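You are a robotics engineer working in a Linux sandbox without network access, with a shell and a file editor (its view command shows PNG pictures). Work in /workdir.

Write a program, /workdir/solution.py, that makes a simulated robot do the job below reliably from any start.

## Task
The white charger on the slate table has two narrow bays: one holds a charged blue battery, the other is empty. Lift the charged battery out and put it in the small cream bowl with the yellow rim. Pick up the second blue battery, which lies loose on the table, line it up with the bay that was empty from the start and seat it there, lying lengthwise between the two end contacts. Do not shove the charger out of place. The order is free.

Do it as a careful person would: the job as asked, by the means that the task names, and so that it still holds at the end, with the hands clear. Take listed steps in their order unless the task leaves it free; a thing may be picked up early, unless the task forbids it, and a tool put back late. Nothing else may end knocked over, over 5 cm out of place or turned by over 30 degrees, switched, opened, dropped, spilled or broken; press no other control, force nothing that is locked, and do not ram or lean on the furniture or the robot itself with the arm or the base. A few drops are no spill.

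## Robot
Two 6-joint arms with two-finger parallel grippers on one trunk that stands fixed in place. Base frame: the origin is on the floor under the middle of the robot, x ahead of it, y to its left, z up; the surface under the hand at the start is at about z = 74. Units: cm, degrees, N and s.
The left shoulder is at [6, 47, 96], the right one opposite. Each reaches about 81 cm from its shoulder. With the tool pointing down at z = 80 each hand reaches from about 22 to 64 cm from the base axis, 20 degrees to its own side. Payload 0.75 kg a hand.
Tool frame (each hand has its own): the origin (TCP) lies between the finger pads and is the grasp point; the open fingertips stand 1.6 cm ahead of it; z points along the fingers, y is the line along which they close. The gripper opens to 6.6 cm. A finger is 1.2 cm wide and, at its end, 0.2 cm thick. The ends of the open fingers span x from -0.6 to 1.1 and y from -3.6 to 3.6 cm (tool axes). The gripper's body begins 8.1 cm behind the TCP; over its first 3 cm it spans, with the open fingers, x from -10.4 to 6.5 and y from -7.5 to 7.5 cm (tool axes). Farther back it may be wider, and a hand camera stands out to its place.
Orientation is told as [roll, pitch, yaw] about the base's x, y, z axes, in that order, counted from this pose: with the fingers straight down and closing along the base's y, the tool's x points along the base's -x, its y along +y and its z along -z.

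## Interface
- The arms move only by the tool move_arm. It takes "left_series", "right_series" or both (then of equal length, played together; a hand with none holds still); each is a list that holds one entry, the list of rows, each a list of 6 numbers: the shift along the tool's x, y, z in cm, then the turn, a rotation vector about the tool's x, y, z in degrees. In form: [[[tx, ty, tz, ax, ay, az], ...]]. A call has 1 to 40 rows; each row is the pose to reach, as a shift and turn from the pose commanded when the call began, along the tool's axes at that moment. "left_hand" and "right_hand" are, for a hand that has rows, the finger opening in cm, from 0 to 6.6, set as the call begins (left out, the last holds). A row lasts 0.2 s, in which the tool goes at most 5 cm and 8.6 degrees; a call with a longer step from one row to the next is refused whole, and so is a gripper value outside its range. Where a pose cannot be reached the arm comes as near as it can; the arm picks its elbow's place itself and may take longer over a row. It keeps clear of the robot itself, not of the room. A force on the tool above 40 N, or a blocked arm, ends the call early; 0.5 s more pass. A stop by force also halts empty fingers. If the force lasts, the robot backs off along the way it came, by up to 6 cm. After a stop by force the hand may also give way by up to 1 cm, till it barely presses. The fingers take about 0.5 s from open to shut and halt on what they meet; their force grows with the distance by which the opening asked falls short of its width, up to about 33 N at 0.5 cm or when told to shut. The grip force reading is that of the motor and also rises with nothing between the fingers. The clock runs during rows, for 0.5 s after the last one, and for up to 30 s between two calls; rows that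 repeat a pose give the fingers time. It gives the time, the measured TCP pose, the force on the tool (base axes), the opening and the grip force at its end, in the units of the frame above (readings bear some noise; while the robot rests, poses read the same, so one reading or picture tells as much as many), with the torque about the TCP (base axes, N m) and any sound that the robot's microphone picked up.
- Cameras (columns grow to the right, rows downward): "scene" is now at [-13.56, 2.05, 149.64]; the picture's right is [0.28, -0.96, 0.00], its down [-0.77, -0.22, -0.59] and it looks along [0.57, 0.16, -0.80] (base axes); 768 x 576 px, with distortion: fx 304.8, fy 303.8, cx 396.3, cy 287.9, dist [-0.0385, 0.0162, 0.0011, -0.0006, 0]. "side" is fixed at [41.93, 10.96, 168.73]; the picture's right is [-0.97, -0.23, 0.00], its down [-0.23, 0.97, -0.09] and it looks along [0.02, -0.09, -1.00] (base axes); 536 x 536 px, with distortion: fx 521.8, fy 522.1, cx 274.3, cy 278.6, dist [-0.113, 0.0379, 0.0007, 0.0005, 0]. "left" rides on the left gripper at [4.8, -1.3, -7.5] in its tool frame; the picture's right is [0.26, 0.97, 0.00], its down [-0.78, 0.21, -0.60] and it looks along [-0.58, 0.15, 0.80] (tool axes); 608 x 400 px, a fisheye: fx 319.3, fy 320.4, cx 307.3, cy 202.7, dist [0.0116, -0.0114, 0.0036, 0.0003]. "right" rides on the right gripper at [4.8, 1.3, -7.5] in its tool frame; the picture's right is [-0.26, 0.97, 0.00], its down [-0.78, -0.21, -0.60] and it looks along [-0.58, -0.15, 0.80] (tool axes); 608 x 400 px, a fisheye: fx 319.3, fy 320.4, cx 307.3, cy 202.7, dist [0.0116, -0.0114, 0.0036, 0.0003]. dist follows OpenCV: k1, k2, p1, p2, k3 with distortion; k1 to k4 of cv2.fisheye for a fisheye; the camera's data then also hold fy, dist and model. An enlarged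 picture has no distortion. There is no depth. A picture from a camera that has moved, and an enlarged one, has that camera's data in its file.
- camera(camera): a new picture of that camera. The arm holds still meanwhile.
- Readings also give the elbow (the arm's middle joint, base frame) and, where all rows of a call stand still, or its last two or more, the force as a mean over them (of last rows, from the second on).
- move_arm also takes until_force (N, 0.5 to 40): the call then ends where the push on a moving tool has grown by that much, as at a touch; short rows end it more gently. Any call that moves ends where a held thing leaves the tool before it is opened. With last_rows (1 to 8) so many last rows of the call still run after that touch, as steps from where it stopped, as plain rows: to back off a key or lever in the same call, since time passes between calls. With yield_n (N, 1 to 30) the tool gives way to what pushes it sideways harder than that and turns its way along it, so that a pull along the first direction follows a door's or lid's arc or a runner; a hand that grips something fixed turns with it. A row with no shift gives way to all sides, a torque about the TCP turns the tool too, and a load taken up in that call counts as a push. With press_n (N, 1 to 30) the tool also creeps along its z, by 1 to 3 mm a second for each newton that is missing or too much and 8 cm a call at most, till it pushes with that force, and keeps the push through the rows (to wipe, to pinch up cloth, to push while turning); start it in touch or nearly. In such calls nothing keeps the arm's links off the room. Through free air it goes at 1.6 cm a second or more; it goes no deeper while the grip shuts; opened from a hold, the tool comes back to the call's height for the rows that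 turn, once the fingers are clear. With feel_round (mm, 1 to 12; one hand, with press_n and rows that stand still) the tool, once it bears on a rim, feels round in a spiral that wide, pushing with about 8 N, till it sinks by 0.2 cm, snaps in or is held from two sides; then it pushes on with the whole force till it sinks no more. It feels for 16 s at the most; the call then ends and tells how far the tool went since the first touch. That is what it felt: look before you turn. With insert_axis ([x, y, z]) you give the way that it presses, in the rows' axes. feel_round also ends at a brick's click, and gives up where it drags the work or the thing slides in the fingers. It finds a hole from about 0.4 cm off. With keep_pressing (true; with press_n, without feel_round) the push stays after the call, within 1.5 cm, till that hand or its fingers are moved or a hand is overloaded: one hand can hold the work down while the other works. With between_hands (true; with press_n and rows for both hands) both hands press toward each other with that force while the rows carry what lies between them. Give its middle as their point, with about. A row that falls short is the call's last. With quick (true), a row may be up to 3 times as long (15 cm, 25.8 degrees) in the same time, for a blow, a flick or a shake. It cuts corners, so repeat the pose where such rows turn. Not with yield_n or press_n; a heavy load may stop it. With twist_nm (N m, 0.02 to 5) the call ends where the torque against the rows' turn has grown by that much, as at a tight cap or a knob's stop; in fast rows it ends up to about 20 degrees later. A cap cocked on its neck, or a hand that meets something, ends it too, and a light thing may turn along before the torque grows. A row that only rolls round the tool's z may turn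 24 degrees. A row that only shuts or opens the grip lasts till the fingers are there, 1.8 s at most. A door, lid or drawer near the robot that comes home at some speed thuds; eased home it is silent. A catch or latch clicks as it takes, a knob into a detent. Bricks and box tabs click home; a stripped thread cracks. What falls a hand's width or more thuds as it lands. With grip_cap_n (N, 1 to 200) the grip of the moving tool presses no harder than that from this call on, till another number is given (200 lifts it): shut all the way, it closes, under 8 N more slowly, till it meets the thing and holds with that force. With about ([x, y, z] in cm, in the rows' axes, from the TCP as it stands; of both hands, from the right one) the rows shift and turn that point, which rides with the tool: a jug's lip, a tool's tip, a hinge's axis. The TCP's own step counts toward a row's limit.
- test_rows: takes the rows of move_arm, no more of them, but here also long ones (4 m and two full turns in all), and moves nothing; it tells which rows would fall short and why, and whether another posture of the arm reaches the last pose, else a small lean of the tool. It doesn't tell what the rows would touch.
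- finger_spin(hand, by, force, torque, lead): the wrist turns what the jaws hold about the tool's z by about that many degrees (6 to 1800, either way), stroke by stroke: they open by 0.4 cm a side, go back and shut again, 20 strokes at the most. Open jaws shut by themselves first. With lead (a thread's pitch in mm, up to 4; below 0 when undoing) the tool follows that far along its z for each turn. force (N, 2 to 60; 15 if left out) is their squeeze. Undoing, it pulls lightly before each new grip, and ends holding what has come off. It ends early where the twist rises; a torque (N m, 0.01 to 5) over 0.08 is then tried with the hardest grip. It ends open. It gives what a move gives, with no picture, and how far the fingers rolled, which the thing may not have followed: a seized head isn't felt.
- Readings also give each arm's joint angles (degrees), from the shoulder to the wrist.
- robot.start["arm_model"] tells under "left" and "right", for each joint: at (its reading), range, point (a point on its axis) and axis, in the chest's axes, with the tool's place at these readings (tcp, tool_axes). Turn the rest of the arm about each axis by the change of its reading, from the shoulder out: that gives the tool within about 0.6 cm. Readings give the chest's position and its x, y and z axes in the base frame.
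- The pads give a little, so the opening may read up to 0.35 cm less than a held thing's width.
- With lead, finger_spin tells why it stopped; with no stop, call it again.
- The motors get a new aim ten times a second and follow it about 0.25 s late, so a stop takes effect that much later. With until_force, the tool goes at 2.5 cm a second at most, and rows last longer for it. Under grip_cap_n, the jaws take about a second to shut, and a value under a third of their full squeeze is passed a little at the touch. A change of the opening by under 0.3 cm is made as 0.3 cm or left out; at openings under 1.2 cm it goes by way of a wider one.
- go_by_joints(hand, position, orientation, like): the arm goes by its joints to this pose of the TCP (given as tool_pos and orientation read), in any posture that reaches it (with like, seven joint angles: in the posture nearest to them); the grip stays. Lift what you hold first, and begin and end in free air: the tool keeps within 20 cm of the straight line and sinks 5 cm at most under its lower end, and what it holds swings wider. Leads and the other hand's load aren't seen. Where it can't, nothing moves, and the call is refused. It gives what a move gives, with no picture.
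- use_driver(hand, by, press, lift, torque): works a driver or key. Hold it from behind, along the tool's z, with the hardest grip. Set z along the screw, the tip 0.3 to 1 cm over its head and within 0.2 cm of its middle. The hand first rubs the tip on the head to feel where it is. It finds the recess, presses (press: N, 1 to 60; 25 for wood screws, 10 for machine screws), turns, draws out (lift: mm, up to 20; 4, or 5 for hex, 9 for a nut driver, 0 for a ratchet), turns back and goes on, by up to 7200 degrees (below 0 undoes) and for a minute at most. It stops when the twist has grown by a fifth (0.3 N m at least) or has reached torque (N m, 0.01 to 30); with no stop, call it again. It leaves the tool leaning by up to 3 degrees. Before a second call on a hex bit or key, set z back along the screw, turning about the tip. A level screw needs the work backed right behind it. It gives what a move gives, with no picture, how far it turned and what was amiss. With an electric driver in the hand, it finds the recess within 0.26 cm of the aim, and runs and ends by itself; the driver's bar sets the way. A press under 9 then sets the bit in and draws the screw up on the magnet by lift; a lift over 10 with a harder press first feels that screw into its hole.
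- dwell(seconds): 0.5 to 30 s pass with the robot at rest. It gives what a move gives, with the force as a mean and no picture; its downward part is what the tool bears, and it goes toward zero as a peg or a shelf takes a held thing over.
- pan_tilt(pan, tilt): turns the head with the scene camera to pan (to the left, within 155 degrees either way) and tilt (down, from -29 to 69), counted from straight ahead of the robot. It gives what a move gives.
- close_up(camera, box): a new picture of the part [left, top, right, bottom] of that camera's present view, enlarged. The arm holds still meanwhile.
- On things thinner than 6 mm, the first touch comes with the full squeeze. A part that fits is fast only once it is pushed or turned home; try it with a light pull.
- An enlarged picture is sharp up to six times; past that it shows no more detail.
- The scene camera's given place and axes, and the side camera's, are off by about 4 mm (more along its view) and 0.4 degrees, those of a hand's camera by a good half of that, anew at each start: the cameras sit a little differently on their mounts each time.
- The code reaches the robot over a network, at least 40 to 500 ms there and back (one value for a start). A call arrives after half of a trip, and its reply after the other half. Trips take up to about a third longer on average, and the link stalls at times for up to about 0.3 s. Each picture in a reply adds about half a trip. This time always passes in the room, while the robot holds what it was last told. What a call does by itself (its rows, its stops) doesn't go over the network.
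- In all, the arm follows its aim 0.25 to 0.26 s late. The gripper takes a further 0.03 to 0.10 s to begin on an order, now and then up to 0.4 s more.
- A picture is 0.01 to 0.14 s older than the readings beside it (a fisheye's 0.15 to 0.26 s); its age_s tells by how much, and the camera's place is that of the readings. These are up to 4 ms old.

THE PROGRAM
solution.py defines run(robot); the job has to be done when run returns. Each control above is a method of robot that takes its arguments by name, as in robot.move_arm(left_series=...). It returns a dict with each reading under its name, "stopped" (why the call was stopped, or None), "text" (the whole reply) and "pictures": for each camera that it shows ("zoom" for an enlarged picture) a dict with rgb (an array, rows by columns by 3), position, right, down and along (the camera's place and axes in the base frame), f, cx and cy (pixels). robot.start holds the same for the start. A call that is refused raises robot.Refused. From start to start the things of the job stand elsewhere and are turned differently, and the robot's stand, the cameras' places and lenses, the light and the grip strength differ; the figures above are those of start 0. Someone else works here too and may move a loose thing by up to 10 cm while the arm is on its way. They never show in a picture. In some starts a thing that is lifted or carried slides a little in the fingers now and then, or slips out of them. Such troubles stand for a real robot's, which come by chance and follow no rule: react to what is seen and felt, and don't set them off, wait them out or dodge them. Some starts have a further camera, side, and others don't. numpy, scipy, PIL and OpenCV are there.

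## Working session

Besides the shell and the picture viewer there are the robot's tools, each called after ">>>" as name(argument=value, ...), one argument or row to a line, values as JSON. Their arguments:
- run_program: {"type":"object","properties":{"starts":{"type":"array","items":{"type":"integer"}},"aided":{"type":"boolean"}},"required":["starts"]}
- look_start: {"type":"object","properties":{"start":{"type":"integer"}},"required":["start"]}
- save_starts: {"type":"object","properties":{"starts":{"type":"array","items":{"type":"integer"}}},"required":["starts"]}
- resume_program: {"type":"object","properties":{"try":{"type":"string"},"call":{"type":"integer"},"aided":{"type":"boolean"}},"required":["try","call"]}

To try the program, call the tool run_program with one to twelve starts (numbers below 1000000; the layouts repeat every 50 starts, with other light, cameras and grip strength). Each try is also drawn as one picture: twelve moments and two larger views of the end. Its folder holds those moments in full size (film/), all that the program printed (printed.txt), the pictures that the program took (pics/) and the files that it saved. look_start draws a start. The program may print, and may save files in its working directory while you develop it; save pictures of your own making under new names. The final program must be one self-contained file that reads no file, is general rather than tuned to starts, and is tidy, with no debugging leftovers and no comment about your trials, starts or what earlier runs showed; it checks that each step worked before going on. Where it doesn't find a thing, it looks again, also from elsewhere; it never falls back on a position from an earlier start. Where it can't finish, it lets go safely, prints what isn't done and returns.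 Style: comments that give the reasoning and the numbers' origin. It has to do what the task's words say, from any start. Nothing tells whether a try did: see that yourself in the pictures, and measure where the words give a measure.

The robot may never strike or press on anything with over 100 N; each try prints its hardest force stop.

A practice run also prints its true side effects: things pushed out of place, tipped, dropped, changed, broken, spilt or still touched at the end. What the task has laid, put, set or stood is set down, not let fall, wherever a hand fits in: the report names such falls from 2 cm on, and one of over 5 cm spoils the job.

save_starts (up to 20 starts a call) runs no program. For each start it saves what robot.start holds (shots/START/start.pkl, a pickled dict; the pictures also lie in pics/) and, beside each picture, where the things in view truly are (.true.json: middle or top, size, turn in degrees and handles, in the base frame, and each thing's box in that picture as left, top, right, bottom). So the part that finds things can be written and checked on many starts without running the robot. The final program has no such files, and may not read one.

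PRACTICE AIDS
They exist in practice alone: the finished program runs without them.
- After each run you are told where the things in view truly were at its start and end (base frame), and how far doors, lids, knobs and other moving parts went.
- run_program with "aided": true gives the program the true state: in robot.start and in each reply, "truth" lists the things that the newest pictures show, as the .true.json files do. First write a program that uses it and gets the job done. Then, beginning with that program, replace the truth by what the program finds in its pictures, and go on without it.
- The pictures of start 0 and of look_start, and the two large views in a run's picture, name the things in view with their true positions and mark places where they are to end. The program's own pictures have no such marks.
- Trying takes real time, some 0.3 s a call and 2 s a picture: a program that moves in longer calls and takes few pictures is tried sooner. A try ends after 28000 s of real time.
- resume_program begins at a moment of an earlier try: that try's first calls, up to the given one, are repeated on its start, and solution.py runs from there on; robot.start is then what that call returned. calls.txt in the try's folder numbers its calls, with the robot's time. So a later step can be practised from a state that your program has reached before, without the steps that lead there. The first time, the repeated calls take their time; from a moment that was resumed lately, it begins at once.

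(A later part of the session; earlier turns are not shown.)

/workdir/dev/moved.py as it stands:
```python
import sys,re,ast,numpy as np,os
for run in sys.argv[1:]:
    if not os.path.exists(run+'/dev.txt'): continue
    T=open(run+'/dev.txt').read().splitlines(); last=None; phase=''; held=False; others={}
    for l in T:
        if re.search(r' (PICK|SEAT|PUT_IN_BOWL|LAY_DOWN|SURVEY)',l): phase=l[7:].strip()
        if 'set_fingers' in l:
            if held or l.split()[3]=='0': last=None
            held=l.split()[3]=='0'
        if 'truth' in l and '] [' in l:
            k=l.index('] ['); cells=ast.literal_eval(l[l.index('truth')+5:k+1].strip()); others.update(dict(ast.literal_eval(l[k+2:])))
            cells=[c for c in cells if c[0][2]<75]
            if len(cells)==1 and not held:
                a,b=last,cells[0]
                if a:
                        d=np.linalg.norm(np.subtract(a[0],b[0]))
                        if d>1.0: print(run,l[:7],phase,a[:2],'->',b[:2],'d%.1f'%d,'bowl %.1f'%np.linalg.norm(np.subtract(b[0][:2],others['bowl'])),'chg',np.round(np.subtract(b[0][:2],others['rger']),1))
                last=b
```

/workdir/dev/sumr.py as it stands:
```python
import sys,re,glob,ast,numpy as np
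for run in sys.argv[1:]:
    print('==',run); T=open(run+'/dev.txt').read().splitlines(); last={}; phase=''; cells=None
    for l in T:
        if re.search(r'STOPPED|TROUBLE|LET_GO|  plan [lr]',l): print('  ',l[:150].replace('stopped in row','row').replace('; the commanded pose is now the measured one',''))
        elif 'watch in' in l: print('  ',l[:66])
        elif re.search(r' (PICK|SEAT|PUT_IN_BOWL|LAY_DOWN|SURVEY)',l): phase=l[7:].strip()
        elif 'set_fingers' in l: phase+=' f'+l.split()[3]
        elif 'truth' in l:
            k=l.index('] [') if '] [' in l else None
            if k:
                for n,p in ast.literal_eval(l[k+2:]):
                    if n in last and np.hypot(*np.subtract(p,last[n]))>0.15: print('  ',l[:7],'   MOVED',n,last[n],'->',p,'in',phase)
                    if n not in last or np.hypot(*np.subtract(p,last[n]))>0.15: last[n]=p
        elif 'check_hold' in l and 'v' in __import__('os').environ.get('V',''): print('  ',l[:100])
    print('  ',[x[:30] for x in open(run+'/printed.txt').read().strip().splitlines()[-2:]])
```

>>> run_program(
  starts=[15,22,16,25,26,27,28,29,30,31,32,33],
  aided=true,
)

```text
start 15: the program ran to its end; ended at 200 s after 91 calls; force stops 0; side effects: none; picture: runs/016_start15/film.png
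truly, at the start (base frame, cm): rechargeable cell middle [46.2, -7.1, 76.7], turned -90.0 degrees; small mixing bowl middle [37.0, 17.4, 76.8], turned -87.0 degrees; rechargeable cell middle [36.3, -29.5, 74.7], turned -151.0 degrees; left charger bay top [46.2, -2.8, 76.0], turned -90.0 degrees; cell charger middle [44.6, -5.0, 75.6], turned -90.0 degrees; cell charger cord middle [57.6, -3.4, 77.2]; cell charger plug middle [68.0, -5.0, 76.1], turned -90.0 degrees
truly, at the end (base frame, cm): rechargeable cell middle [29.6, 18.8, 75.2], turned 150.0 degrees; small mixing bowl middle [29.9, 18.8, 76.8], turned -84.0 degrees; rechargeable cell middle [46.2, -2.6, 76.7], turned -92.0 degrees; left charger bay top [46.3, -2.6, 76.0], turned -90.0 degrees
Done: the loose cell seated in the empty bay.
Done: the charged cell in the bowl.

start 22: the program ran to its end; ended at 184 s after 96 calls; force stops 0; side effects: none; picture: runs/016_start22/film.png
truly, at the start (base frame, cm): rechargeable cell middle [46.2, -7.1, 76.7], turned -90.0 degrees; small mixing bowl middle [42.7, 10.4, 76.8], turned 97.0 degrees; rechargeable cell middle [38.1, -18.3, 74.7], turned 63.0 degrees; left charger bay top [46.2, -2.8, 76.0], turned -90.0 degrees; cell charger middle [44.6, -5.0, 75.6], turned -90.0 degrees; cell charger cord middle [57.6, -3.4, 77.2]; cell charger plug middle [68.0, -5.0, 76.1], turned -90.0 degrees
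truly, at the end (base frame, cm): rechargeable cell middle [42.9, 10.6, 75.2], turned -89.0 degrees; small mixing bowl middle [42.7, 10.4, 76.8], turned 97.0 degrees; rechargeable cell middle [46.2, -2.7, 76.7], turned -95.0 degrees; left charger bay top [46.3, -2.7, 76.0], turned -91.0 degrees; cell charger middle [44.7, -4.8, 75.6], turned -91.0 degrees
Done: the loose cell seated in the empty bay.
Done: the charged cell in the bowl.

start 16: the program ran to its end; ended at 169 s after 85 calls; force stops 0; side effects: none; picture: runs/016_start16/film.png
truly, at the start (base frame, cm): rechargeable cell middle [46.2, -12.1, 76.7], turned -90.0 degrees; small mixing bowl middle [45.2, 13.8, 76.8], turned 155.0 degrees; rechargeable cell middle [51.3, -18.8, 74.7], turned -28.0 degrees; left charger bay top [46.2, -7.8, 76.0], turned -90.0 degrees; cell charger middle [44.6, -10.0, 75.6], turned -90.0 degrees; cell charger cord middle [57.6, -8.4, 77.2]; cell charger plug middle [68.0, -10.0, 76.1], turned -90.0 degrees
truly, at the end (base frame, cm): rechargeable cell middle [45.3, 14.0, 75.2], turned -90.0 degrees; small mixing bowl middle [45.2, 13.8, 76.8], turned 155.0 degrees; rechargeable cell middle [46.1, -7.8, 76.7], turned -90.0 degrees; left charger bay top [46.2, -7.8, 76.0], turned -90.0 degrees; cell charger middle [44.7, -10.0, 75.6], turned -90.0 degrees
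Done: the loose cell seated in the empty bay.
Done: the charged cell in the bowl.

start 25: the program ran to its end; ended at 221 s after 102 calls; force stops 0; side effects: none; picture: runs/016_start25/film.png
truly, at the start (base frame, cm): rechargeable cell middle [51.3, -2.1, 76.7], turned -90.0 degrees; small mixing bowl middle [45.3, 20.5, 76.8], turned -51.0 degrees; rechargeable cell middle [39.0, -16.0, 74.7], turned -69.0 degrees; left charger bay top [51.2, 2.2, 76.0], turned -90.0 degrees; cell charger middle [49.7, 0.0, 75.6], turned -90.0 degrees; cell charger cord middle [62.6, 1.5, 77.2]; cell charger plug middle [73.0, 0.0, 76.1], turned -90.0 degrees
truly, at the end (base frame, cm): rechargeable cell middle [45.2, 20.6, 75.2], turned -89.0 degrees; small mixing bowl middle [45.3, 20.5, 76.8], turned -51.0 degrees; rechargeable cell middle [51.1, 2.2, 76.7], turned -90.0 degrees; left charger bay top [51.2, 2.3, 76.0], turned -90.0 degrees
Done: the loose cell seated in the empty bay.
Done: the charged cell in the bowl.

start 26: the program ran to its end; ended at 177 s after 92 calls; force stops 0; side effects: none; picture: runs/016_start26/film.png
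truly, at the start (base frame, cm): rechargeable cell middle [46.3, -7.1, 76.7], turned -90.0 degrees; small mixing bowl middle [33.7, 20.6, 76.8], turned 61.0 degrees; rechargeable cell middle [30.6, -10.2, 74.7], turned -166.0 degrees; left charger bay top [46.2, -2.8, 76.0], turned -90.0 degrees; cell charger middle [44.7, -5.0, 75.6], turned -90.0 degrees; cell charger cord middle [57.6, -3.4, 77.2]; cell charger plug middle [68.0, -5.0, 76.1], turned -90.0 degrees
truly, at the end (base frame, cm): rechargeable cell middle [33.2, 20.6, 75.2], turned -30.0 degrees; small mixing bowl middle [33.7, 20.6, 76.8], turned 61.0 degrees; rechargeable cell middle [46.0, -2.7, 76.7], turned -90.0 degrees; left charger bay top [46.1, -2.5, 76.0], turned -89.0 degrees; cell charger middle [44.6, -4.8, 75.6], turned -89.0 degrees
Done: the loose cell seated in the empty bay.
Done: the charged cell in the bowl.

start 27: the program ran to its end; ended at 203 s after 97 calls; force stops 0; side effects: none; picture: runs/016_start27/film.png
truly, at the start (base frame, cm): rechargeable cell middle [46.2, -7.1, 76.7], turned -90.0 degrees; small mixing bowl middle [42.7, 15.7, 76.8], turned 138.0 degrees; rechargeable cell middle [47.9, -22.0, 74.7], turned 141.0 degrees; left charger bay top [46.2, -2.8, 76.0], turned -90.0 degrees; cell charger middle [44.6, -5.0, 75.6], turned -90.0 degrees; cell charger cord middle [57.6, -3.4, 77.2]; cell charger plug middle [68.0, -5.0, 76.1], turned -90.0 degrees
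truly, at the end (base frame, cm): rechargeable cell middle [42.6, 15.8, 75.2], turned -90.0 degrees; small mixing bowl middle [42.7, 15.7, 76.8], turned 138.0 degrees; rechargeable cell middle [46.0, -2.5, 76.7], turned -89.0 degrees; left charger bay top [46.2, -2.6, 76.0], turned -90.0 degrees
Looking again: the cell is not where it was expected.
Done: the loose cell seated in the empty bay.
Done: the charged cell in the bowl.

start 28: the program ran to its end; ended at 221 s after 119 calls; force stops 0; side effects: none; picture: runs/016_start28/film.png
truly, at the start (base frame, cm): rechargeable cell middle [51.2, -7.1, 76.7], turned -90.0 degrees; small mixing bowl middle [41.0, 21.6, 76.8], turned -32.0 degrees; rechargeable cell middle [60.0, -20.4, 74.7], turned 2.0 degrees; left charger bay top [51.2, -2.8, 76.0], turned -90.0 degrees; cell charger middle [49.6, -5.0, 75.6], turned -90.0 degrees; cell charger cord middle [62.6, -3.5, 77.2]; cell charger plug middle [73.0, -5.0, 76.1], turned -90.0 degrees
truly, at the end (base frame, cm): rechargeable cell middle [41.1, 21.8, 75.2], turned -90.0 degrees; small mixing bowl middle [41.0, 21.6, 76.8], turned -32.0 degrees; rechargeable cell middle [51.0, -2.5, 76.7], turned -90.0 degrees; left charger bay top [51.2, -2.6, 76.0], turned -90.0 degrees
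Looking again: the right arm was stopped: stopped in row 6 (right hand): the held thing left the tool; the commanded pose is now the measured one.
Done: the loose cell seated in the empty bay.
Done: the charged cell in the bowl.

start 29: the program ran to its end; ended at 213 s after 102 calls; force stops 0; side effects: none; picture: runs/016_start29/film.png
truly, at the start (base frame, cm): rechargeable cell middle [46.2, -7.1, 76.7], turned -90.0 degrees; small mixing bowl middle [34.9, 19.0, 76.8], turned 35.0 degrees; rechargeable cell middle [38.8, -22.5, 74.7], turned 161.0 degrees; left charger bay top [46.2, -2.8, 76.0], turned -90.0 degrees; cell charger middle [44.6, -5.0, 75.6], turned -90.0 degrees; cell charger cord middle [57.6, -3.4, 77.2]; cell charger plug middle [68.0, -5.0, 76.1], turned -90.0 degrees
truly, at the end (base frame, cm): rechargeable cell middle [35.0, 18.9, 75.2], turned -49.0 degrees; small mixing bowl middle [34.9, 19.0, 76.8], turned 35.0 degrees; rechargeable cell middle [46.1, -2.4, 76.7], turned -90.0 degrees; left charger bay top [46.2, -2.6, 76.0], turned -90.0 degrees; cell charger middle [44.7, -4.8, 75.6], turned -90.0 degrees
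Looking again: the cell is not where it was expected.
Done: the loose cell seated in the empty bay.
Done: the charged cell in the bowl.

start 30: the program ran to its end; ended at 179 s after 89 calls; force stops 0; side effects: none; picture: runs/016_start30/film.png
truly, at the start (base frame, cm): rechargeable cell middle [51.2, -7.1, 76.7], turned -90.0 degrees; small mixing bowl middle [40.0, 23.3, 76.8], turned -1.0 degrees; rechargeable cell middle [33.5, -23.8, 74.7], turned -124.0 degrees; left charger bay top [51.2, -2.8, 76.0], turned -90.0 degrees; cell charger middle [49.6, -5.0, 75.6], turned -90.0 degrees; cell charger cord middle [62.6, -3.5, 77.2]; cell charger plug middle [73.0, -5.0, 76.1], turned -90.0 degrees
truly, at the end (base frame, cm): rechargeable cell middle [40.1, 23.5, 75.2], turned -50.0 degrees; small mixing bowl middle [40.0, 23.3, 76.8], turned -1.0 degrees; rechargeable cell middle [51.0, -2.5, 76.7], turned -90.0 degrees; left charger bay top [51.2, -2.6, 76.0], turned -90.0 degrees
Done: the loose cell seated in the empty bay.
Done: the charged cell in the bowl.

start 31: the program ran to its end; ended at 180 s after 93 calls; force stops 0; side effects: none; picture: runs/016_start31/film.png
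truly, at the start (base frame, cm): rechargeable cell middle [46.2, -7.1, 76.7], turned -90.0 degrees; small mixing bowl middle [43.9, 10.4, 76.8], turned 100.0 degrees; rechargeable cell middle [44.4, -19.4, 74.7], turned 27.0 degrees; left charger bay top [46.2, -2.8, 76.0], turned -90.0 degrees; cell charger middle [44.6, -5.0, 75.6], turned -90.0 degrees; cell charger cord middle [57.6, -3.4, 77.2]; cell charger plug middle [68.0, -5.0, 76.1], turned -90.0 degrees
truly, at the end (base frame, cm): rechargeable cell middle [44.0, 10.4, 75.2], turned -91.0 degrees; small mixing bowl middle [43.9, 10.4, 76.8], turned 100.0 degrees; rechargeable cell middle [46.4, -2.7, 76.7], turned -90.0 degrees; left charger bay top [46.2, -2.8, 76.0], turned -90.0 degrees; cell charger middle [44.7, -5.0, 75.6], turned -90.0 degrees
Done: the loose cell seated in the empty bay.
Done: the charged cell in the bowl.

start 32: the program ran to its end; ended at 182 s after 89 calls; force stops 0; side effects: none; picture: runs/016_start32/film.png
truly, at the start (base frame, cm): rechargeable cell middle [46.2, -12.1, 76.7], turned -90.0 degrees; small mixing bowl middle [43.2, 17.0, 76.8], turned 92.0 degrees; rechargeable cell middle [32.7, -17.3, 74.7], turned 150.0 degrees; left charger bay top [46.2, -7.8, 76.0], turned -90.0 degrees; cell charger middle [44.6, -10.0, 75.6], turned -90.0 degrees; cell charger cord middle [57.6, -8.4, 77.2]; cell charger plug middle [68.0, -10.0, 76.1], turned -90.0 degrees
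truly, at the end (base frame, cm): rechargeable cell middle [43.1, 17.1, 75.2], turned -90.0 degrees; small mixing bowl middle [43.2, 17.0, 76.8], turned 92.0 degrees; rechargeable cell middle [46.0, -7.8, 76.7], turned -89.0 degrees; left charger bay top [46.2, -7.8, 76.0], turned -90.0 degrees; cell charger middle [44.7, -10.0, 75.6], turned -90.0 degrees
Done: the loose cell seated in the empty bay.
Done: the charged cell in the bowl.

start 33: the program ran to its end; ended at 190 s after 95 calls; force stops 0; side effects: none; picture: runs/016_start33/film.png
truly, at the start (base frame, cm): rechargeable cell middle [46.2, -7.1, 76.7], turned -90.0 degrees; small mixing bowl middle [40.1, 21.4, 76.8], turned -45.0 degrees; rechargeable cell middle [31.6, -24.1, 74.7], turned 125.0 degrees; left charger bay top [46.2, -2.8, 76.0], turned -90.0 degrees; cell charger middle [44.6, -5.0, 75.6], turned -90.0 degrees; cell charger cord middle [57.6, -3.4, 77.2]; cell charger plug middle [68.0, -5.0, 76.1], turned -90.0 degrees
truly, at the end (base frame, cm): rechargeable cell middle [40.2, 21.5, 75.2], turned 131.0 degrees; small mixing bowl middle [40.1, 21.4, 76.8], turned -45.0 degrees; rechargeable cell middle [46.0, -2.4, 76.7], turned -90.0 degrees; left charger bay top [46.2, -2.6, 76.0], turned -90.0 degrees
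Done: the loose cell seated in the empty bay.
Done: the charged cell in the bowl.
```

```bash
cd /workdir && python3 dev/sumr.py runs/016*; python3 dev/moved.py runs/016*
```

```text
== runs/016_start15
     17.5   plan right grip axis [-0.94  0.00  0.34] pitch 20 roll 0 
     63.2   watch in bay frame [-0.48  0.13  3.43] h0.9 t1.1 held [ 0
     66.8   watch in bay frame [ 0.21  0.20  2.21] h-1.3 t-0.5 held [
     69.7   watch in bay frame [-0.01 -0.10  0.91] h-1.4 t-2.1 held [
     75.3   plan right grip axis [-0.97  0.00  0.26] pitch 15 roll 0 
     98.6     MOVED rger [44.6, -5.0] -> [44.7, -4.8] in PICK charged right f1.9 f0
    119.8   plan left grip axis [ 1.00 -0.00 -0.09] pitch 5 roll 0 
    133.4     MOVED bowl [37.0, 17.4] -> [29.9, 18.8] in PICK charged left f2.2
   ['Done: the loose cell seated in', 'Done: the charged cell in the ']
== runs/016_start16
     17.8   plan right grip axis [-0.97  0.00  0.26] pitch 15 roll 0 
     54.1   watch in bay frame [-0.41 -0.09  3.14] h-0.0 t0.3 held [-
     61.0   watch in bay frame [ 0.23  0.31  2.22] h-0.6 t-0.1 held [
     64.0   watch in bay frame [-0.10 -0.08  0.63] h0.1 t-0.7 held [ 
     69.5   plan right grip axis [-0.98  0.00  0.17] pitch 10 roll 0 
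    108.0   plan left grip axis [-1.00  0.00  0.09] pitch 5 roll 0 
   ['Done: the loose cell seated in', 'Done: the charged cell in the ']
== runs/016_start22
     17.9   plan right grip axis [-0.97  0.00  0.26] pitch 15 roll 0 
     30.8   plan right grip axis [-0.97  0.00  0.26] pitch 15 roll 15 
     74.1   watch in bay frame [-0.32  0.17  3.22] h-1.4 t0.7 held [ 
     80.2   watch in bay frame [ 0.30  0.31  2.39] h1.4 t-0.2 held [ 
     83.2   watch in bay frame [-0.06 -0.10  0.55] h0.3 t-1.1 held [ 
     88.3   plan right grip axis [-0.98  0.00  0.17] pitch 10 roll 0 
    111.6     MOVED rger [44.6, -5.0] -> [44.7, -4.8] in PICK charged right f1.9 f0
    125.0   plan left grip axis [-1.00  0.00  0.09] pitch 5 roll 0 
   ['Done: the loose cell seated in', 'Done: the charged cell in the ']
== runs/016_start25
     17.6   plan right grip axis [-1.00  0.00  0.09] pitch 5 roll 0 
     67.1   plan left grip axis [-0.87  0.00  0.50] pitch 30 roll 0 
    104.2   watch in bay frame [ 0.00  0.00  3.34] h0.7 t0.3 held [ 0
    107.7   watch in bay frame [ 0.25 -0.16  2.16] h0.1 t1.1 held [ 0
    110.8   watch in bay frame [-0.14  0.28  0.32] h0.2 t-0.3 held [ 
    116.1   plan right grip axis [-0.87  0.00  0.50] pitch 30 roll 0 
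    159.8   plan left grip axis [-1.00  0.00  0.09] pitch 5 roll 0 
   ['Done: the loose cell seated in', 'Done: the charged cell in the ']
== runs/016_start26
     17.2   plan right grip axis [-0.94  0.00  0.34] pitch 20 roll -5 
     58.8   watch in bay frame [-0.21  0.18  3.54] h0.6 t1.0 held [ 0
     69.4   watch in bay frame [ 0.14  0.18  2.04] h-0.2 t0.3 held [ 
     72.0   watch in bay frame [-0.18 -0.28  0.58] h-0.6 t0.4 held [ 
     77.6   plan right grip axis [-0.98  0.00  0.17] pitch 10 roll 0 
    101.2     MOVED rger [44.7, -5.0] -> [44.6, -4.8] in PICK charged right f1.9 f0
    115.3   plan left grip axis [-1.00  0.00  0.09] pitch 5 roll 0 
   ['Done: the loose cell seated in', 'Done: the charged cell in the ']
== runs/016_start27
     17.9   plan right grip axis [-0.97  0.00  0.26] pitch 15 roll 0 
     43.3 LET_GO loose right
     43.3 TROUBLE Trouble('the cell is not where it was expected')
     64.0   plan right grip axis [ 0.97 -0.00 -0.26] pitch 15 roll 0 
     90.2   watch in bay frame [-0.31  0.13  3.65] h178.6 t3.3 held [
     93.9   watch in bay frame [ 0.18  0.23  2.07] h179.9 t-2.4 held 
     96.8   watch in bay frame [ 0.21 -0.11  0.28] h-178.9 t-3.1 held
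    102.6   plan right grip axis [-0.98  0.00  0.17] pitch 10 roll 0 
    126.2     MOVED rger [44.6, -5.0] -> [44.7, -4.8] in PICK charged right f1.9 f0
    140.5   plan left grip axis [-1.00  0.00  0.09] pitch 5 roll 0 
   ['Done: the loose cell seated in', 'Done: the charged cell in the ']
== runs/016_start28
     17.4   plan right grip axis [-0.87  0.00  0.50] pitch 30 roll -10 
     62.1   watch in bay frame [-0.35  0.28  3.35] h1.1 t1.7 held [ 0
     66.8   watch in bay frame [ 0.21  0.16  2.28] h-0.7 t-1.5 held [
     69.6   watch in bay frame [-0.15 -0.23  0.53] h-0.6 t-1.2 held [
     74.7   plan right grip axis [-0.91  0.00  0.42] pitch 25 roll 0 
     97.8 STOPPED row 6 (right hand): the held thing left the tool
     97.8 LET_GO charged right
     98.8 TROUBLE Trouble('the right arm was stopped: row 6 (right hand): the held thing left the tool; the commanded pose is now the measured
    112.9     MOVED rger [49.6, -5.0] -> [49.7, -4.8] in SURVEY
    112.9   plan right grip axis [-0.87  0.00  0.50] pitch 30 roll 0 
    152.4   plan left grip axis [-1.00  0.00  0.09] pitch 5 roll 0 
   ['Done: the loose cell seated in', 'Done: the charged cell in the ']
== runs/016_start29
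     18.3   plan right grip axis [-0.97  0.00  0.26] pitch 15 roll -5 
     43.9 LET_GO loose right
     43.9 TROUBLE Trouble('the cell is not where it was expected')
     63.9   plan right grip axis [-0.98  0.00  0.17] pitch 10 roll 0 
     93.2   watch in bay frame [-0.07 -0.02  3.50] h-0.5 t0.7 held [ 
     98.6   watch in bay frame [ 0.22  0.31  2.18] h-0.1 t1.4 held [ 
    101.7   watch in bay frame [-0.06  0.04  0.78] h0.1 t-0.2 held [ 
    107.1   plan right grip axis [-0.98  0.00  0.17] pitch 10 roll 0 
    131.4     MOVED rger [44.6, -5.0] -> [44.7, -4.8] in PICK charged right f1.9 f0
    145.5   plan left grip axis [-1.00  0.00  0.09] pitch 5 roll 0 
   ['Done: the loose cell seated in', 'Done: the charged cell in the ']
== runs/016_start30
     16.7   plan right grip axis [-0.87  0.00  0.50] pitch 30 roll 0 
     56.7   watch in bay frame [-0.33  0.05  3.50] h-0.6 t0.2 held [-
     60.2   watch in bay frame [ 0.30  0.31  2.57] h-1.1 t1.6 held [-
     63.0   watch in bay frame [-0.18 -0.18  0.32] h0.5 t-0.0 held [-
     68.1   plan right grip axis [-0.91  0.00  0.42] pitch 25 roll 0 
     91.4     MOVED rger [49.6, -5.0] -> [49.7, -4.8] in PICK charged right f1.9 f0
    112.3   plan left grip axis [ 1.00 -0.00 -0.09] pitch 5 roll 0 
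   ['Done: the loose cell seated in', 'Done: the charged cell in the ']
== runs/016_start31
     18.5   plan right grip axis [-0.91  0.00  0.42] pitch 25 roll 0 
     58.9   watch in bay frame [-0.64  0.44  3.38] h2.3 t4.0 held [ 0
     64.1   watch in bay frame [ 0.10  0.28  2.17] h-2.3 t-3.3 held [
     73.3   watch in bay frame [ 0.22  0.22  2.00] h-0.4 t-2.3 held [
     76.2   watch in bay frame [-0.01 -0.11  0.60] h0.1 t-3.5 held [ 
     81.9   plan right grip axis [-0.97  0.00  0.26] pitch 15 roll 0 
    119.5   plan left grip axis [-1.00  0.00  0.09] pitch 5 roll 0 
   ['Done: the loose cell seated in', 'Done: the charged cell in the ']
== runs/016_start32
     18.3   plan right grip axis [-0.98  0.00  0.17] pitch 10 roll -5 
     64.8   watch in bay frame [-0.15  0.19  3.54] h-0.9 t-0.1 held [
     75.8   watch in bay frame [ 0.21  0.26  2.17] h-0.6 t1.9 held [ 
     78.7   watch in bay frame [-0.07 -0.02  0.64] h0.6 t0.5 held [ 0
     84.2   plan right grip axis [-0.98  0.00  0.17] pitch 10 roll 0 
    122.0   plan left grip axis [-1.00  0.00  0.09] pitch 5 roll 0 
   ['Done: the loose cell seated in', 'Done: the charged cell in the ']
== runs/016_start33
     17.1   plan right grip axis [-0.94  0.00  0.34] pitch 20 roll 15 
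     69.3   watch in bay frame [-0.01  0.32  3.72] h0.3 t0.1 held [ 0
     72.8   watch in bay frame [ 0.20  0.24  2.29] h0.0 t0.5 held [ 0
     75.5   watch in bay frame [-0.19 -0.25  0.50] h-0.4 t-0.6 held [
     80.4   plan right grip axis [-0.98  0.00  0.17] pitch 10 roll 0 
    102.3     MOVED rger [44.6, -5.0] -> [44.7, -4.8] in PICK charged right f1.9 f0
    115.2   plan left grip axis [-1.00  0.00  0.09] pitch 5 roll 0 
   ['Done: the loose cell seated in', 'Done: the charged cell in the ']
runs/016_start22   30.8  PICK loose right ([38.1, -18.3, 74.7], 63.0) -> ([34.6, -22.4, 74.7], 130.0) d5.4 bowl 33.8 chg [-10.  -17.4]
runs/016_start27   43.3  PICK loose right ([47.9, -22.0, 74.7], 141.0) -> ([55.3, -20.3, 74.7], -73.0) d7.6 bowl 38.1 chg [ 10.7 -15.3]
runs/016_start29   43.9  PICK loose right ([38.8, -22.5, 74.7], 161.0) -> ([46.7, -26.2, 74.7], -55.0) d8.7 bowl 46.7 chg [  2.1 -21.2]
```

```bash
cd /workdir && awk '$1>120' runs/016_start15/dev.txt | cut -c1-200 | grep -v "fit#" | head -60
```

```text
 126.5   travel right to [ 36.00 -36.00 104.00] err [-0.05 -0.03  0.09  0.06  0.06 -0.11] q [18 -7 99  3 89 16] 
 126.5 PICK charged left
 127.5   set_fingers left 2.2 -> 2.18 F 0.0 
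 133.4   travel left to [ 29.72   0.49  80.20] err [ 0.00  0.11 -0.04  0.13  0.08  0.00] q [ 62  39  79   4  56   1] 
 133.4       truth [([29.5, -0.3, 74.7], 30.0, 9), ([46.2, -2.6, 76.7], -92.0, 14)] [('bowl', [29.9, 18.8]), ('rger', [44.7, -4.8])]
 133.4     cells#67 ['[ 30.20   0.19  74.63] h120.0 t0.0 L0.80']
 137.1   move left err [ 0.14  0.05  0.01  0.22 -0.10 -0.14] 
 137.1       truth [([29.5, -0.3, 74.7], 30.0, 9), ([46.2, -2.6, 76.7], -92.0, 14)] [('bowl', [29.9, 18.8]), ('rger', [44.7, -4.8])]
 139.3   move left err [-0.09  0.06 -0.05 -0.16  0.05 -0.09] 
 139.3       truth [([29.5, -0.3, 74.7], 30.0, 9), ([46.2, -2.6, 76.7], -92.0, 14)] [('bowl', [29.9, 18.8]), ('rger', [44.7, -4.8])]
 141.8   inch left S err [-0.09  0.12  0.00 -1.04 -0.44 -0.23] dz -0.00 F [-2.70  5.00  5.30] 
 141.8       truth [([29.5, -0.3, 74.7], 30.0, 9), ([46.2, -2.6, 76.7], -92.0, 14)] [('bowl', [29.9, 18.8]), ('rger', [44.7, -4.8])]
 143.2   set_fingers left 0 -> 1.27 F 33.2 
 145.8   inch left SW err [-0.08  0.12 -0.31  0.32  0.24 -0.03] dz -0.31 F [ 1.60 -4.80 -9.50] 
 145.8       truth [([29.6, -0.1, 76.6], 29.0, 10), ([46.2, -2.6, 76.7], -92.0, 14)] [('bowl', [29.9, 18.8]), ('rger', [44.7, -4.8])]
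 145.8   check_hold held [-0.20  0.03 -0.44] axis [ 1.00  0.01 -0.09] open 1.27 
 145.8 PUT_IN_BOWL charged left
 155.8   travel left to [ 37.10  17.87  81.86] err [-0.02  0.04 -0.16  0.24  0.20  0.17] q [  40   25  101   10   54 -104] 
 155.8       truth [([37.0, 17.7, 82.3], -50.0, 10), ([46.2, -2.6, 76.7], -92.0, 14)] [('bowl', [29.9, 18.8]), ('rger', [44.7, -4.8])]
 155.8   check_hold held [-0.18  0.03 -0.46] axis [ 1.00  0.01 -0.09] open 1.27 
 155.8     bowl#79 [ 29.75  19.25  74.00] h0.0 t0.0
 175.4   travel left to [ 29.70  19.12  74.84] err [ 0.03 -0.12  0.05 -0.25 -0.04 -0.10] q [ 51  26 117  -4  38 116] 
 176.8   set_fingers left 2.2 -> 2.28 F 0.1 
 181.3   inch left SW err [-0.13  0.15 -0.05 -0.04 -0.07  0.22] dz -0.05 F [ 4.40 -4.10 -9.80] 
 181.3       truth [([29.6, 18.8, 75.2], 150.0, 9), ([46.2, -2.6, 76.7], -92.0, 14)] [('bowl', [29.9, 18.8]), ('rger', [44.7, -4.8])]
 181.3     cells#85 ['[ 29.59  18.96  75.36] h-116.0 t0.0 L0.99']
 181.3 SURVEY
 187.4   travel left to [  36.00   36.00  104.00] err [-0.05 -0.05 -0.06 -0.08 -0.05  0.08] q [ 18  -8 100   4  86  17] 
 187.4       truth [([29.6, 18.8, 75.2], 150.0, 9), ([46.2, -2.6, 76.7], -92.0, 14)] [('bowl', [29.9, 18.8])]
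 187.4       truth [([29.6, 18.8, 75.2], 150.0, 9), ([46.2, -2.6, 76.7], -92.0, 14)] [('bowl', [29.9, 18.8])]
 187.4     bowl#88 [ 30.00  19.25  74.00] h0.0 t0.0
 194.0   travel left to [ 47.07   9.15  90.95] err [ 0.14  0.03 -0.06  0.03 -0.20  0.01] q [ 31  30  80  38  55 -75] 
 194.0       truth [([29.6, 18.8, 75.2], 150.0, 9), ([46.2, -2.6, 76.7], -92.0, 14)] [('bowl', [29.9, 18.8]), ('rger', [44.7, -4.8])]
 194.0   correct left by [-0.03  0.01  0.02 -0.08  0.08 -0.06] off [ 0.51  0.13  0.02 -3.90  1.40  1.18] shift [ 0.05 -0.85  0.04] 
 194.0     cells#90 ['[46.63 -2.41 76.72] h-4.0 t0.0 L1.00']
 194.0     cells#88 ['[48.12 -2.52 74.72] h0.0 t0.0 L0.84', '[ 30.15  19.03  74.72] h-124.0 t0.0 L0.45']
 194.0   survey charger [45.11 -4.69 76.00] h0.3 t0.0 bowl [ 30.00  19.25  74.00] h0.0 t0.0 loose [46.57 -2.38 76.71] h-1.2 t-0.0 charged [ 29.86  18.90  75.22] h-124.0 t0.0 missing set() 
 199.9   travel left to [  36.00   36.00  104.00] err [ 0.02  0.01  0.01  0.08 -0.11 -0.11] q [ 18  -8 100   4  87  17] 
```

View /workdir/runs/016_start15/film.png

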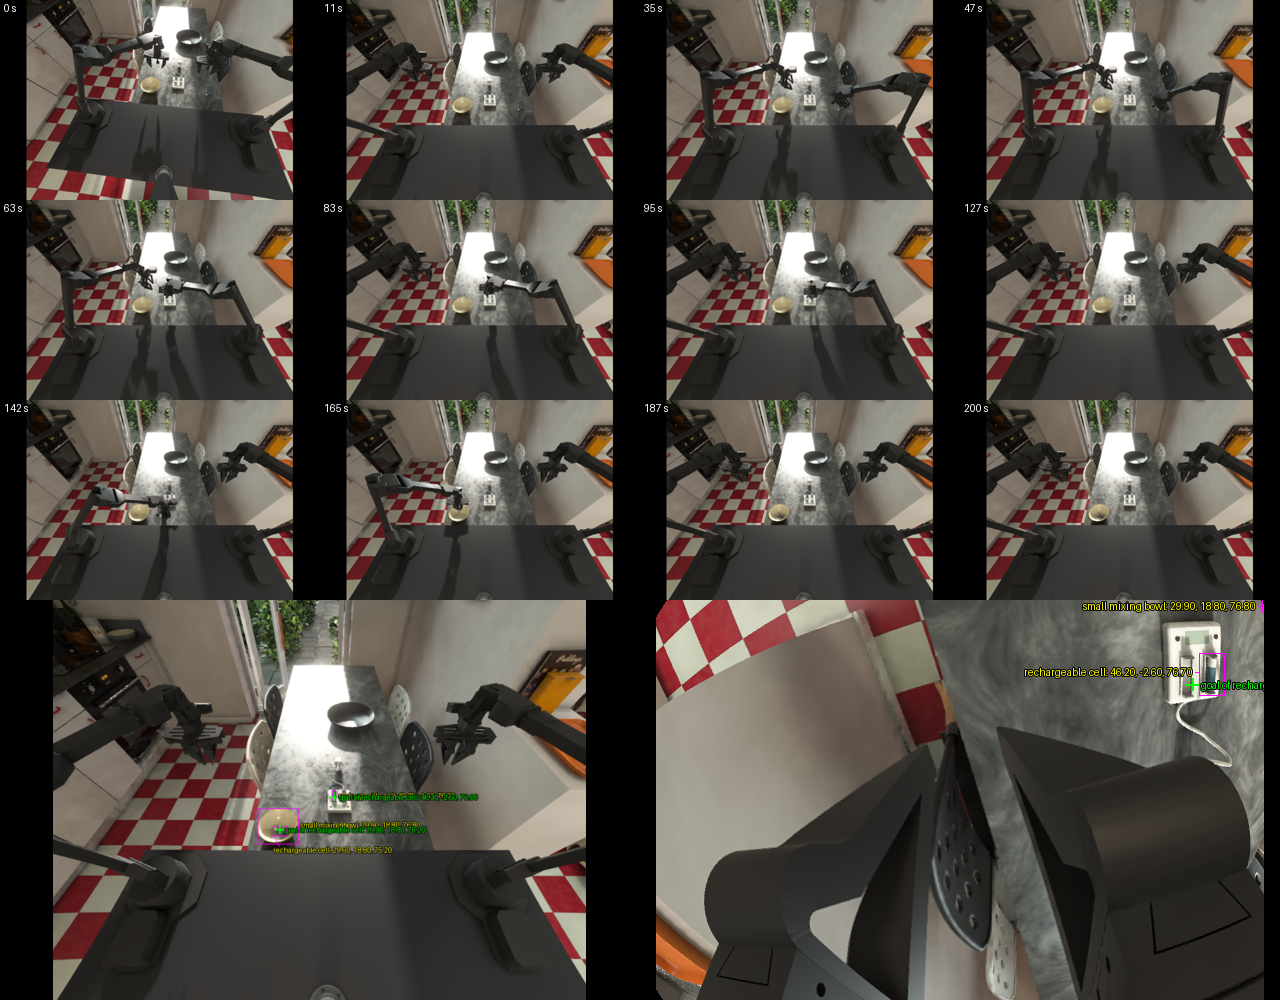

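```bash
cd /workdir && awk '$1>80 && $1<140' runs/016_start28/dev.txt | cut -c1-200 | grep -v "fit#.*charger\|correct" | head -70
```

```text
  82.2   travel left to [  36.00   36.00  104.00] err [ 0.01  0.08 -0.08 -0.10 -0.49 -0.24] q [21 -6 97 -1 90 19] 
  82.2 PICK charged right
  83.5   set_fingers right 1.9 -> 1.85 F 0.1 
  85.7   travel right to [49.18 -6.73 82.15] err [-0.05  0.05  0.16  0.31  0.03 -0.08] q [ 50  44  69 -25  53  66] 
  85.7       truth [([51.2, -7.1, 76.7], -90.0, 9), ([51.0, -3.0, 76.7], -90.0, 17)] [('bowl', [41.0, 21.6]), ('rger', [49.6, -5.0])]
  85.7     fit#51 cell 60/84 [51.41 -6.80 76.72] h1.2 t-0.0 moved [-0.05 -0.08  0.00  0.00  0.01  0.93]
  85.7     fit#51 cell 61/84 [51.41 -6.80 76.72] h1.2 t-0.0 moved [-0.05 -0.08  0.00  0.00  0.01  5.94]
  89.5   move right err [ 0.16  0.11  0.20  0.11 -0.34  0.15] 
  89.5       truth [([51.2, -7.1, 76.7], -90.0, 9), ([51.0, -3.0, 76.7], -90.0, 17)] [('bowl', [41.0, 21.6]), ('rger', [49.6, -5.0])]
  89.5     fit#53 cell 75/84 [51.48 -6.85 76.72] h1.1 t-0.0 moved [ 0.07 -0.05  0.00  0.00 -0.00 -0.08]
  89.5     fit#53 cell 75/84 [51.48 -6.85 76.72] h1.1 t-0.0 moved [ 0.07 -0.05  0.00  0.00 -0.00 -0.08]
  91.8   move right err [-0.03 -0.00 -0.01  0.06  0.03  0.05] 
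  91.8       truth [([51.2, -7.1, 76.7], -90.0, 9), ([51.0, -3.0, 76.7], -90.0, 17)] [('bowl', [41.0, 21.6]), ('rger', [49.6, -5.0])]
  91.8     fit#55 cell 74/84 [51.48 -6.88 76.72] h0.9 t-0.0 moved [ 0.01 -0.03  0.00  0.00 -0.00 -0.18]
  91.8     fit#55 cell 74/84 [51.48 -6.88 76.72] h0.9 t-0.0 moved [ 0.01 -0.03  0.00  0.00 -0.00  4.82]
  94.3   inch right S err [-0.13 -0.07  0.00 -0.05  0.31  0.19] dz 0.25 F [-13.10 -14.60   6.40] 
  94.3       truth [([51.2, -7.1, 76.7], -90.0, 9), ([51.0, -3.0, 76.7], -90.0, 17)] [('bowl', [41.0, 21.6]), ('rger', [49.6, -5.0])]
  94.3     fit#57 cell 57/84 [51.36 -6.84 76.72] h-0.3 t-0.0 moved [-0.12  0.04 -0.00 -0.00  0.01 -1.21]
  94.3     fit#57 cell 57/84 [51.36 -6.84 76.72] h-0.3 t-0.0 moved [-0.12  0.04 -0.00 -0.00  0.01 -1.21]
  95.7   set_fingers right 0 -> 1.26 F 32.7 
  97.8 STOPPED stopped in row 6 (right hand): the held thing left the tool; the commanded pose is now the measured one
  97.8 LET_GO charged right
  98.8   set_fingers right 2.6 -> 2.59 F 0.1 
  98.8 TROUBLE Trouble('the right arm was stopped: stopped in row 6 (right hand): the held thing left the tool; the commanded pose is now the measured one')
  98.8 SURVEY
 105.4   travel right to [ 36.00 -36.00 104.00] err [-0.07 -0.15  0.67  1.35 -1.38  0.10] q [ 20  -9 100  -1  88  24] 
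 106.2       truth [([51.1, -7.2, 76.7], -90.0, 9), ([51.0, -2.5, 76.7], -90.0, 13)] [('bowl', [41.0, 21.6])]
 106.2       truth [([51.1, -7.2, 76.7], -90.0, 9), ([51.0, -2.5, 76.7], -90.0, 13)] [('bowl', [41.0, 21.6])]
 106.2     bowl#65 [ 41.00  22.00  74.00] h0.0 t0.0
 112.9   travel left to [ 51.72   8.74  90.69] err [ 0.15  0.07 -0.08  0.19 -0.11  0.22] q [ 31  42  59  30  66 -70] 
 112.9       truth [([51.1, -7.2, 76.7], -90.0, 9), ([51.0, -2.5, 76.7], -90.0, 13)] [('bowl', [41.0, 21.6]), ('rger', [49.7, -4.8])]
 112.9     cells#67 ['[51.18 -2.27 76.72] h0.0 t0.0 L1.00', '[51.27 -6.90 76.72] h0.0 t0.0 L0.98']
 112.9     fit#67 cell 64/70 [51.21 -2.14 76.71] h0.7 t-0.0 moved [ 0.03  0.13 -0.00 -0.00  0.00  0.66]
 112.9     fit#67 cell 64/70 [51.21 -2.14 76.71] h0.7 t-0.0 moved [ 0.03  0.13 -0.00 -0.00  0.00  0.66]
 112.9     fit#67 cell 58/70 [51.30 -6.79 76.71] h0.8 t-0.0 moved [ 0.03  0.11 -0.00 -0.00  0.00  0.81]
 112.9     fit#67 cell 58/70 [51.30 -6.79 76.71] h0.8 t-0.0 moved [ 0.03  0.11 -0.00 -0.00  0.00  0.81]
 112.9   survey charger [49.86 -4.60 76.00] h0.7 t0.0 bowl [ 41.00  22.00  74.00] h0.0 t0.0 loose [51.21 -2.14 76.71] h0.7 t-0.0 charged [51.30 -6.79 76.71] h0.8 t-0.0 missing set() (1.2s)
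 112.9 CARRY charged
 112.9   plan None 
 112.9   plan right grip axis [-0.87  0.00  0.50] pitch 30 roll 0 
 120.2   travel left to [  36.00   36.00  104.00] err [-0.05  0.07  0.06  0.09  0.03 -0.14] q [21 -6 97 -1 91 19] 
 120.2 PICK charged right
 121.2   set_fingers right 1.9 -> 1.89 F 0.0 
 126.6   travel right to [48.60 -6.83 81.95] err [-0.01  0.04  0.00  0.02  0.16 -0.32] q [ 52  42  75 -33  48  73] 
 126.6       truth [([51.1, -7.2, 76.7], -90.0, 9), ([51.0, -2.5, 76.7], -90.0, 13)] [('bowl', [41.0, 21.6]), ('rger', [49.7, -4.8])]
 126.6     fit#71 cell 63/81 [51.24 -6.89 76.71] h1.1 t0.0 moved [-0.06 -0.10  0.00  0.00 -0.01  0.24]
 126.6     fit#71 cell 63/81 [51.24 -6.89 76.71] h1.0 t0.0 moved [-0.06 -0.10  0.00 -0.00 -0.01  5.21]
 130.3   move right err [ 0.05  0.00  0.10 -0.32  0.03  0.16] 
 130.3       truth [([51.1, -7.2, 76.7], -90.0, 9), ([51.0, -2.5, 76.7], -90.0, 13)] [('bowl', [41.0, 21.6]), ('rger', [49.7, -4.8])]
 130.3     fit#73 cell 67/82 [51.30 -6.89 76.71] h1.0 t-0.0 moved [ 0.06 -0.00 -0.00 -0.00  0.02 -0.04]
 130.3     fit#73 cell 67/82 [51.30 -6.89 76.71] h1.0 t-0.0 moved [ 0.06 -0.00 -0.00 -0.00  0.02 -0.04]
 132.6   move right err [ 0.05 -0.04 -0.01  0.22 -0.03 -0.28] 
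 132.6       truth [([51.1, -7.2, 76.7], -90.0, 9), ([51.0, -2.5, 76.7], -90.0, 13)] [('bowl', [41.0, 21.6]), ('rger', [49.7, -4.8])]
 132.6     fit#75 cell 63/81 [51.32 -6.89 76.71] h1.0 t-0.0 moved [ 0.02 -0.00 -0.00 -0.00  0.01 -0.03]
 132.6     fit#75 cell 63/81 [51.32 -6.89 76.71] h1.0 t-0.0 moved [ 0.02 -0.00 -0.00 -0.00  0.01 -0.03]
 135.1   inch right S err [-0.04 -0.11  0.00  0.17  0.14 -0.18] dz 0.30 F [-4.60 -3.50  6.70] 
 135.1       truth [([51.1, -7.2, 76.7], -90.0, 9), ([51.0, -2.5, 76.7], -90.0, 13)] [('bowl', [41.0, 21.6]), ('rger', [49.7, -4.8])]
 135.1     fit#77 cell 63/79 [51.19 -6.87 76.70] h0.6 t-0.0 moved [-0.13  0.02 -0.00 -0.00  0.02 -0.39]
 135.1     fit#77 cell 63/79 [51.19 -6.87 76.70] h0.6 t-0.0 moved [-0.13  0.02 -0.00 -0.00  0.02 -0.39]
 136.4   set_fingers right 0 -> 1.26 F 32.6 
 138.8   inch right SW err [-0.12  0.12  0.18  0.02  0.21  0.17] dz 0.18 F [ 6.00  6.40 -9.00] 
 138.8       truth [([51.1, -7.1, 79.1], -89.0, 7), ([51.0, -2.5, 76.7], -90.0, 12)] [('bowl', [41.0, 21.6]), ('rger', [49.7, -4.8])]
 138.8     fit#80 cell 68/88 [51.33 -6.78 78.94] h1.5 t0.2 moved [ 0.26 -0.01 -0.15  0.01 -0.46  0.72]
 138.8     fit#80 cell 68/88 [51.33 -6.78 78.94] h1.5 t0.2 moved [ 0.26 -0.01 -0.15  0.01 -0.46  0.72]
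 138.8   check_hold held [ 0.24 -0.02  0.13] axis [-0.87  0.01  0.50] open 1.26 
 138.8 LAY_DOWN charged right
```

```bash
cd /workdir && for r in runs/016*; do echo -n "$r: "; awk '/PICK charged right/{f=1} f&&/inch right S /{l=$0} f&&/set_fingers right 0/{print l; exit}' $r/dev.txt | cut -c1-110; awk '/PICK charged right/{f=1} f&&/set_fingers right 0/{g=1} g&&/inch|truth|check_hold/{print; n++} n==3{exit}' $r/dev.txt | cut -c1-150; done
```

```text
runs/016_start15:   94.8   inch right S err [ 0.02 -0.10  0.00 -0.07 -0.07  1.21] dz 0.24 F [-0.40  0.80  6.90] 
  98.6   inch right SW err [-0.18 -0.10 -0.29 -0.14  0.36 -0.20] dz -0.29 F [-0.20 -0.50 -9.70] 
  98.6       truth [([46.1, -7.3, 78.6], -90.0, 7), ([46.2, -2.6, 76.7], -92.0, 14)] [('bowl', [37.0, 17.4]), ('rger', [44.7, -4.8])]
  98.6   check_hold held [ 0.17 -0.03  0.02] axis [-0.96  0.01  0.26] open 1.27 
runs/016_start16:   89.3   inch right S err [-0.02 -0.04  0.00  0.00  0.06 -0.07] dz 0.19 F [-7.20 -6.80  3.90] 
  93.6   inch right SW err [-0.02  0.04  0.24  0.40 -0.08  0.19] dz 0.24 F [11.00 10.30 -7.40] 
  93.6       truth [([46.2, -12.1, 79.1], -90.0, 8), ([46.1, -7.8, 76.7], -90.0, 7)] [('bowl', [45.2, 13.8]), ('rger', [44.7, -10.0])]
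  93.6   check_hold held [ 0.03 -0.03 -0.03] axis [-0.98 -0.01  0.18] open 1.26 
runs/016_start22:  107.8   inch right S err [-0.16 -0.17  0.00 -0.04  0.20  0.12] dz 0.20 F [ 0.20  1.20  6.50] 
 111.6   inch right SW err [-0.00  0.12  0.22  0.41 -0.25 -0.01] dz 0.22 F [10.50 11.40 -6.60] 
 111.6       truth [([46.2, -7.1, 79.1], -90.0, 7), ([46.2, -2.7, 76.7], -95.0, 81)] [('bowl', [42.7, 10.4]), ('rger', [44.7, -4.8])]
 111.6   check_hold held [-0.02 -0.00 -0.02] axis [-0.98 -0.01  0.17] open 1.27 
runs/016_start25:  141.6   inch right S err [-0.07 -0.02  0.00  0.14  0.14 -0.01] dz 0.19 F [-4.90 -5.90  6.60] 
 145.7   inch right SW err [-0.02  0.16  0.26  0.56 -0.00  0.11] dz 0.26 F [13.80 18.30 -8.80] 
 145.7       truth [([51.3, -1.9, 79.2], -90.0, 4), ([51.1, 2.2, 76.7], -90.0, 10)] [('bowl', [45.3, 20.5]), ('rger', [49.7, 0.1])]
 145.7   check_hold held [ 0.17 -0.01  0.15] axis [-0.87  0.01  0.49] open 1.27 
runs/016_start26:   97.5   inch right S err [-0.02 -0.01  0.00  0.18  0.01 -0.11] dz 0.20 F [ 6.00  6.80  9.70] 
 101.2   inch right SW err [-0.23 -0.11 -0.26 -0.15  0.48  0.06] dz -0.26 F [-1.80 -3.00 -9.20] 
 101.2       truth [([46.0, -7.2, 78.6], -90.0, 6), ([46.0, -2.7, 76.7], -90.0, 9)] [('bowl', [33.7, 20.6]), ('rger', [44.6, -4.8])]
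 101.2   check_hold held [ 0.07 -0.01 -0.03] axis [-0.98 -0.00  0.18] open 1.28 
runs/016_start27:  122.2   inch right S err [-0.14 -0.07  0.00  0.04  0.22 -0.40] dz 0.25 F [-7.10 -8.10  4.60] 
 126.2   inch right SW err [-0.21 -0.02 -0.21  0.02  0.35 -0.02] dz -0.21 F [ 4.10  5.30 -9.60] 
 126.2       truth [([46.1, -7.1, 78.7], -90.0, 4), ([46.0, -2.5, 76.7], -89.0, 129)] [('bowl', [42.7, 15.7]), ('rger', [44.7, -4.8])]
 126.2   check_hold held [-0.01 -0.02  0.00] axis [-0.98 -0.01  0.18] open 1.27 
runs/016_start28:   94.3   inch right S err [-0.13 -0.07  0.00 -0.05  0.31  0.19] dz 0.25 F [-13.10 -14.60   6.40] 
 106.2       truth [([51.1, -7.2, 76.7], -90.0, 9), ([51.0, -2.5, 76.7], -90.0, 13)] [('bowl', [41.0, 21.6])]
 106.2       truth [([51.1, -7.2, 76.7], -90.0, 9), ([51.0, -2.5, 76.7], -90.0, 13)] [('bowl', [41.0, 21.6])]
 112.9       truth [([51.1, -7.2, 76.7], -90.0, 9), ([51.0, -2.5, 76.7], -90.0, 13)] [('bowl', [41.0, 21.6]), ('rger', [49.7, -4.8])]
runs/016_start29:  127.2   inch right S err [-0.10 -0.04  0.00  0.27 -0.00 -0.49] dz 0.22 F [-7.50 -7.80  4.20] 
 131.4   inch right SW err [-0.18 -0.12 -0.14 -0.09  0.40 -0.06] dz -0.14 F [-2.30 -2.50 -9.30] 
 131.4       truth [([46.1, -7.2, 78.8], -90.0, 4), ([46.1, -2.4, 76.7], -90.0, 33)] [('bowl', [34.9, 19.0]), ('rger', [44.7, -4.8])]
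 131.4   check_hold held [ 0.02 -0.01 -0.01] axis [-0.98 -0.00  0.18] open 1.26 
runs/016_start30:   87.7   inch right S err [-0.01  0.02  0.00  0.40 -0.26 -0.27] dz 0.26 F [ 2.70  4.90  6.60] 
  91.4   inch right SW err [-0.20 -0.07  0.01 -0.22  0.44  0.26] dz 0.01 F [ 2.90  3.10 -8.10] 
  91.4       truth [([51.1, -7.2, 78.9], -90.0, 4), ([51.0, -2.5, 76.7], -90.0, 22)] [('bowl', [40.0, 23.3]), ('rger', [49.7, -4.8])]
  91.4   check_hold held [ 0.21 -0.04  0.14] axis [-0.91  0.02  0.42] open 1.28 
runs/016_start31:  101.1   inch right S err [ 0.01 -0.01  0.00 -0.07 -0.08  0.14] dz 0.23 F [-13.40 -14.30   5.00] 
 105.0   inch right SW err [-0.06  0.05  0.15  0.34 -0.13 -0.08] dz 0.15 F [ 5.90  7.10 -7.40] 
 105.0       truth [([46.2, -7.0, 79.0], -90.0, 9), ([46.4, -2.7, 76.7], -90.0, 45)] [('bowl', [43.9, 10.4]), ('rger', [44.7, -5.0])]
 105.0   check_hold held [ 0.18 -0.01  0.00] axis [-0.97 -0.02  0.26] open 1.27 
runs/016_start32:  103.8   inch right S err [-0.05  0.02  0.00 -0.01 -0.02 -0.19] dz 0.23 F [-4.20 -3.20  8.60] 
 108.0   inch right SW err [-0.12 -0.03  0.09  0.06 -0.05 -0.11] dz 0.09 F [ 9.60  8.10 -6.00] 
 108.0       truth [([46.1, -12.1, 79.0], -90.0, 8), ([46.0, -7.8, 76.7], -89.0, 4)] [('bowl', [43.2, 17.0]), ('rger', [44.7, -10.0])]
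 108.0   check_hold held [ 0.05 -0.02 -0.03] axis [-0.98 -0.00  0.18] open 1.28 
runs/016_start33:   98.6   inch right S err [-0.07 -0.07  0.00  0.44 -0.00 -0.08] dz 0.24 F [ 1.60  1.80  5.80] 
 102.3   inch right SW err [-0.21 -0.07 -0.25 -0.24  0.53  0.03] dz -0.25 F [ 1.30  1.30 -9.10] 
 102.3       truth [([46.0, -7.3, 78.6], -90.0, 6), ([46.0, -2.4, 76.7], -90.0, 43)] [('bowl', [40.1, 21.4]), ('rger', [44.7, -4.8])]
 102.3   check_hold held [-0.02 -0.01 -0.02] axis [-0.98 -0.00  0.18] open 1.26 
```

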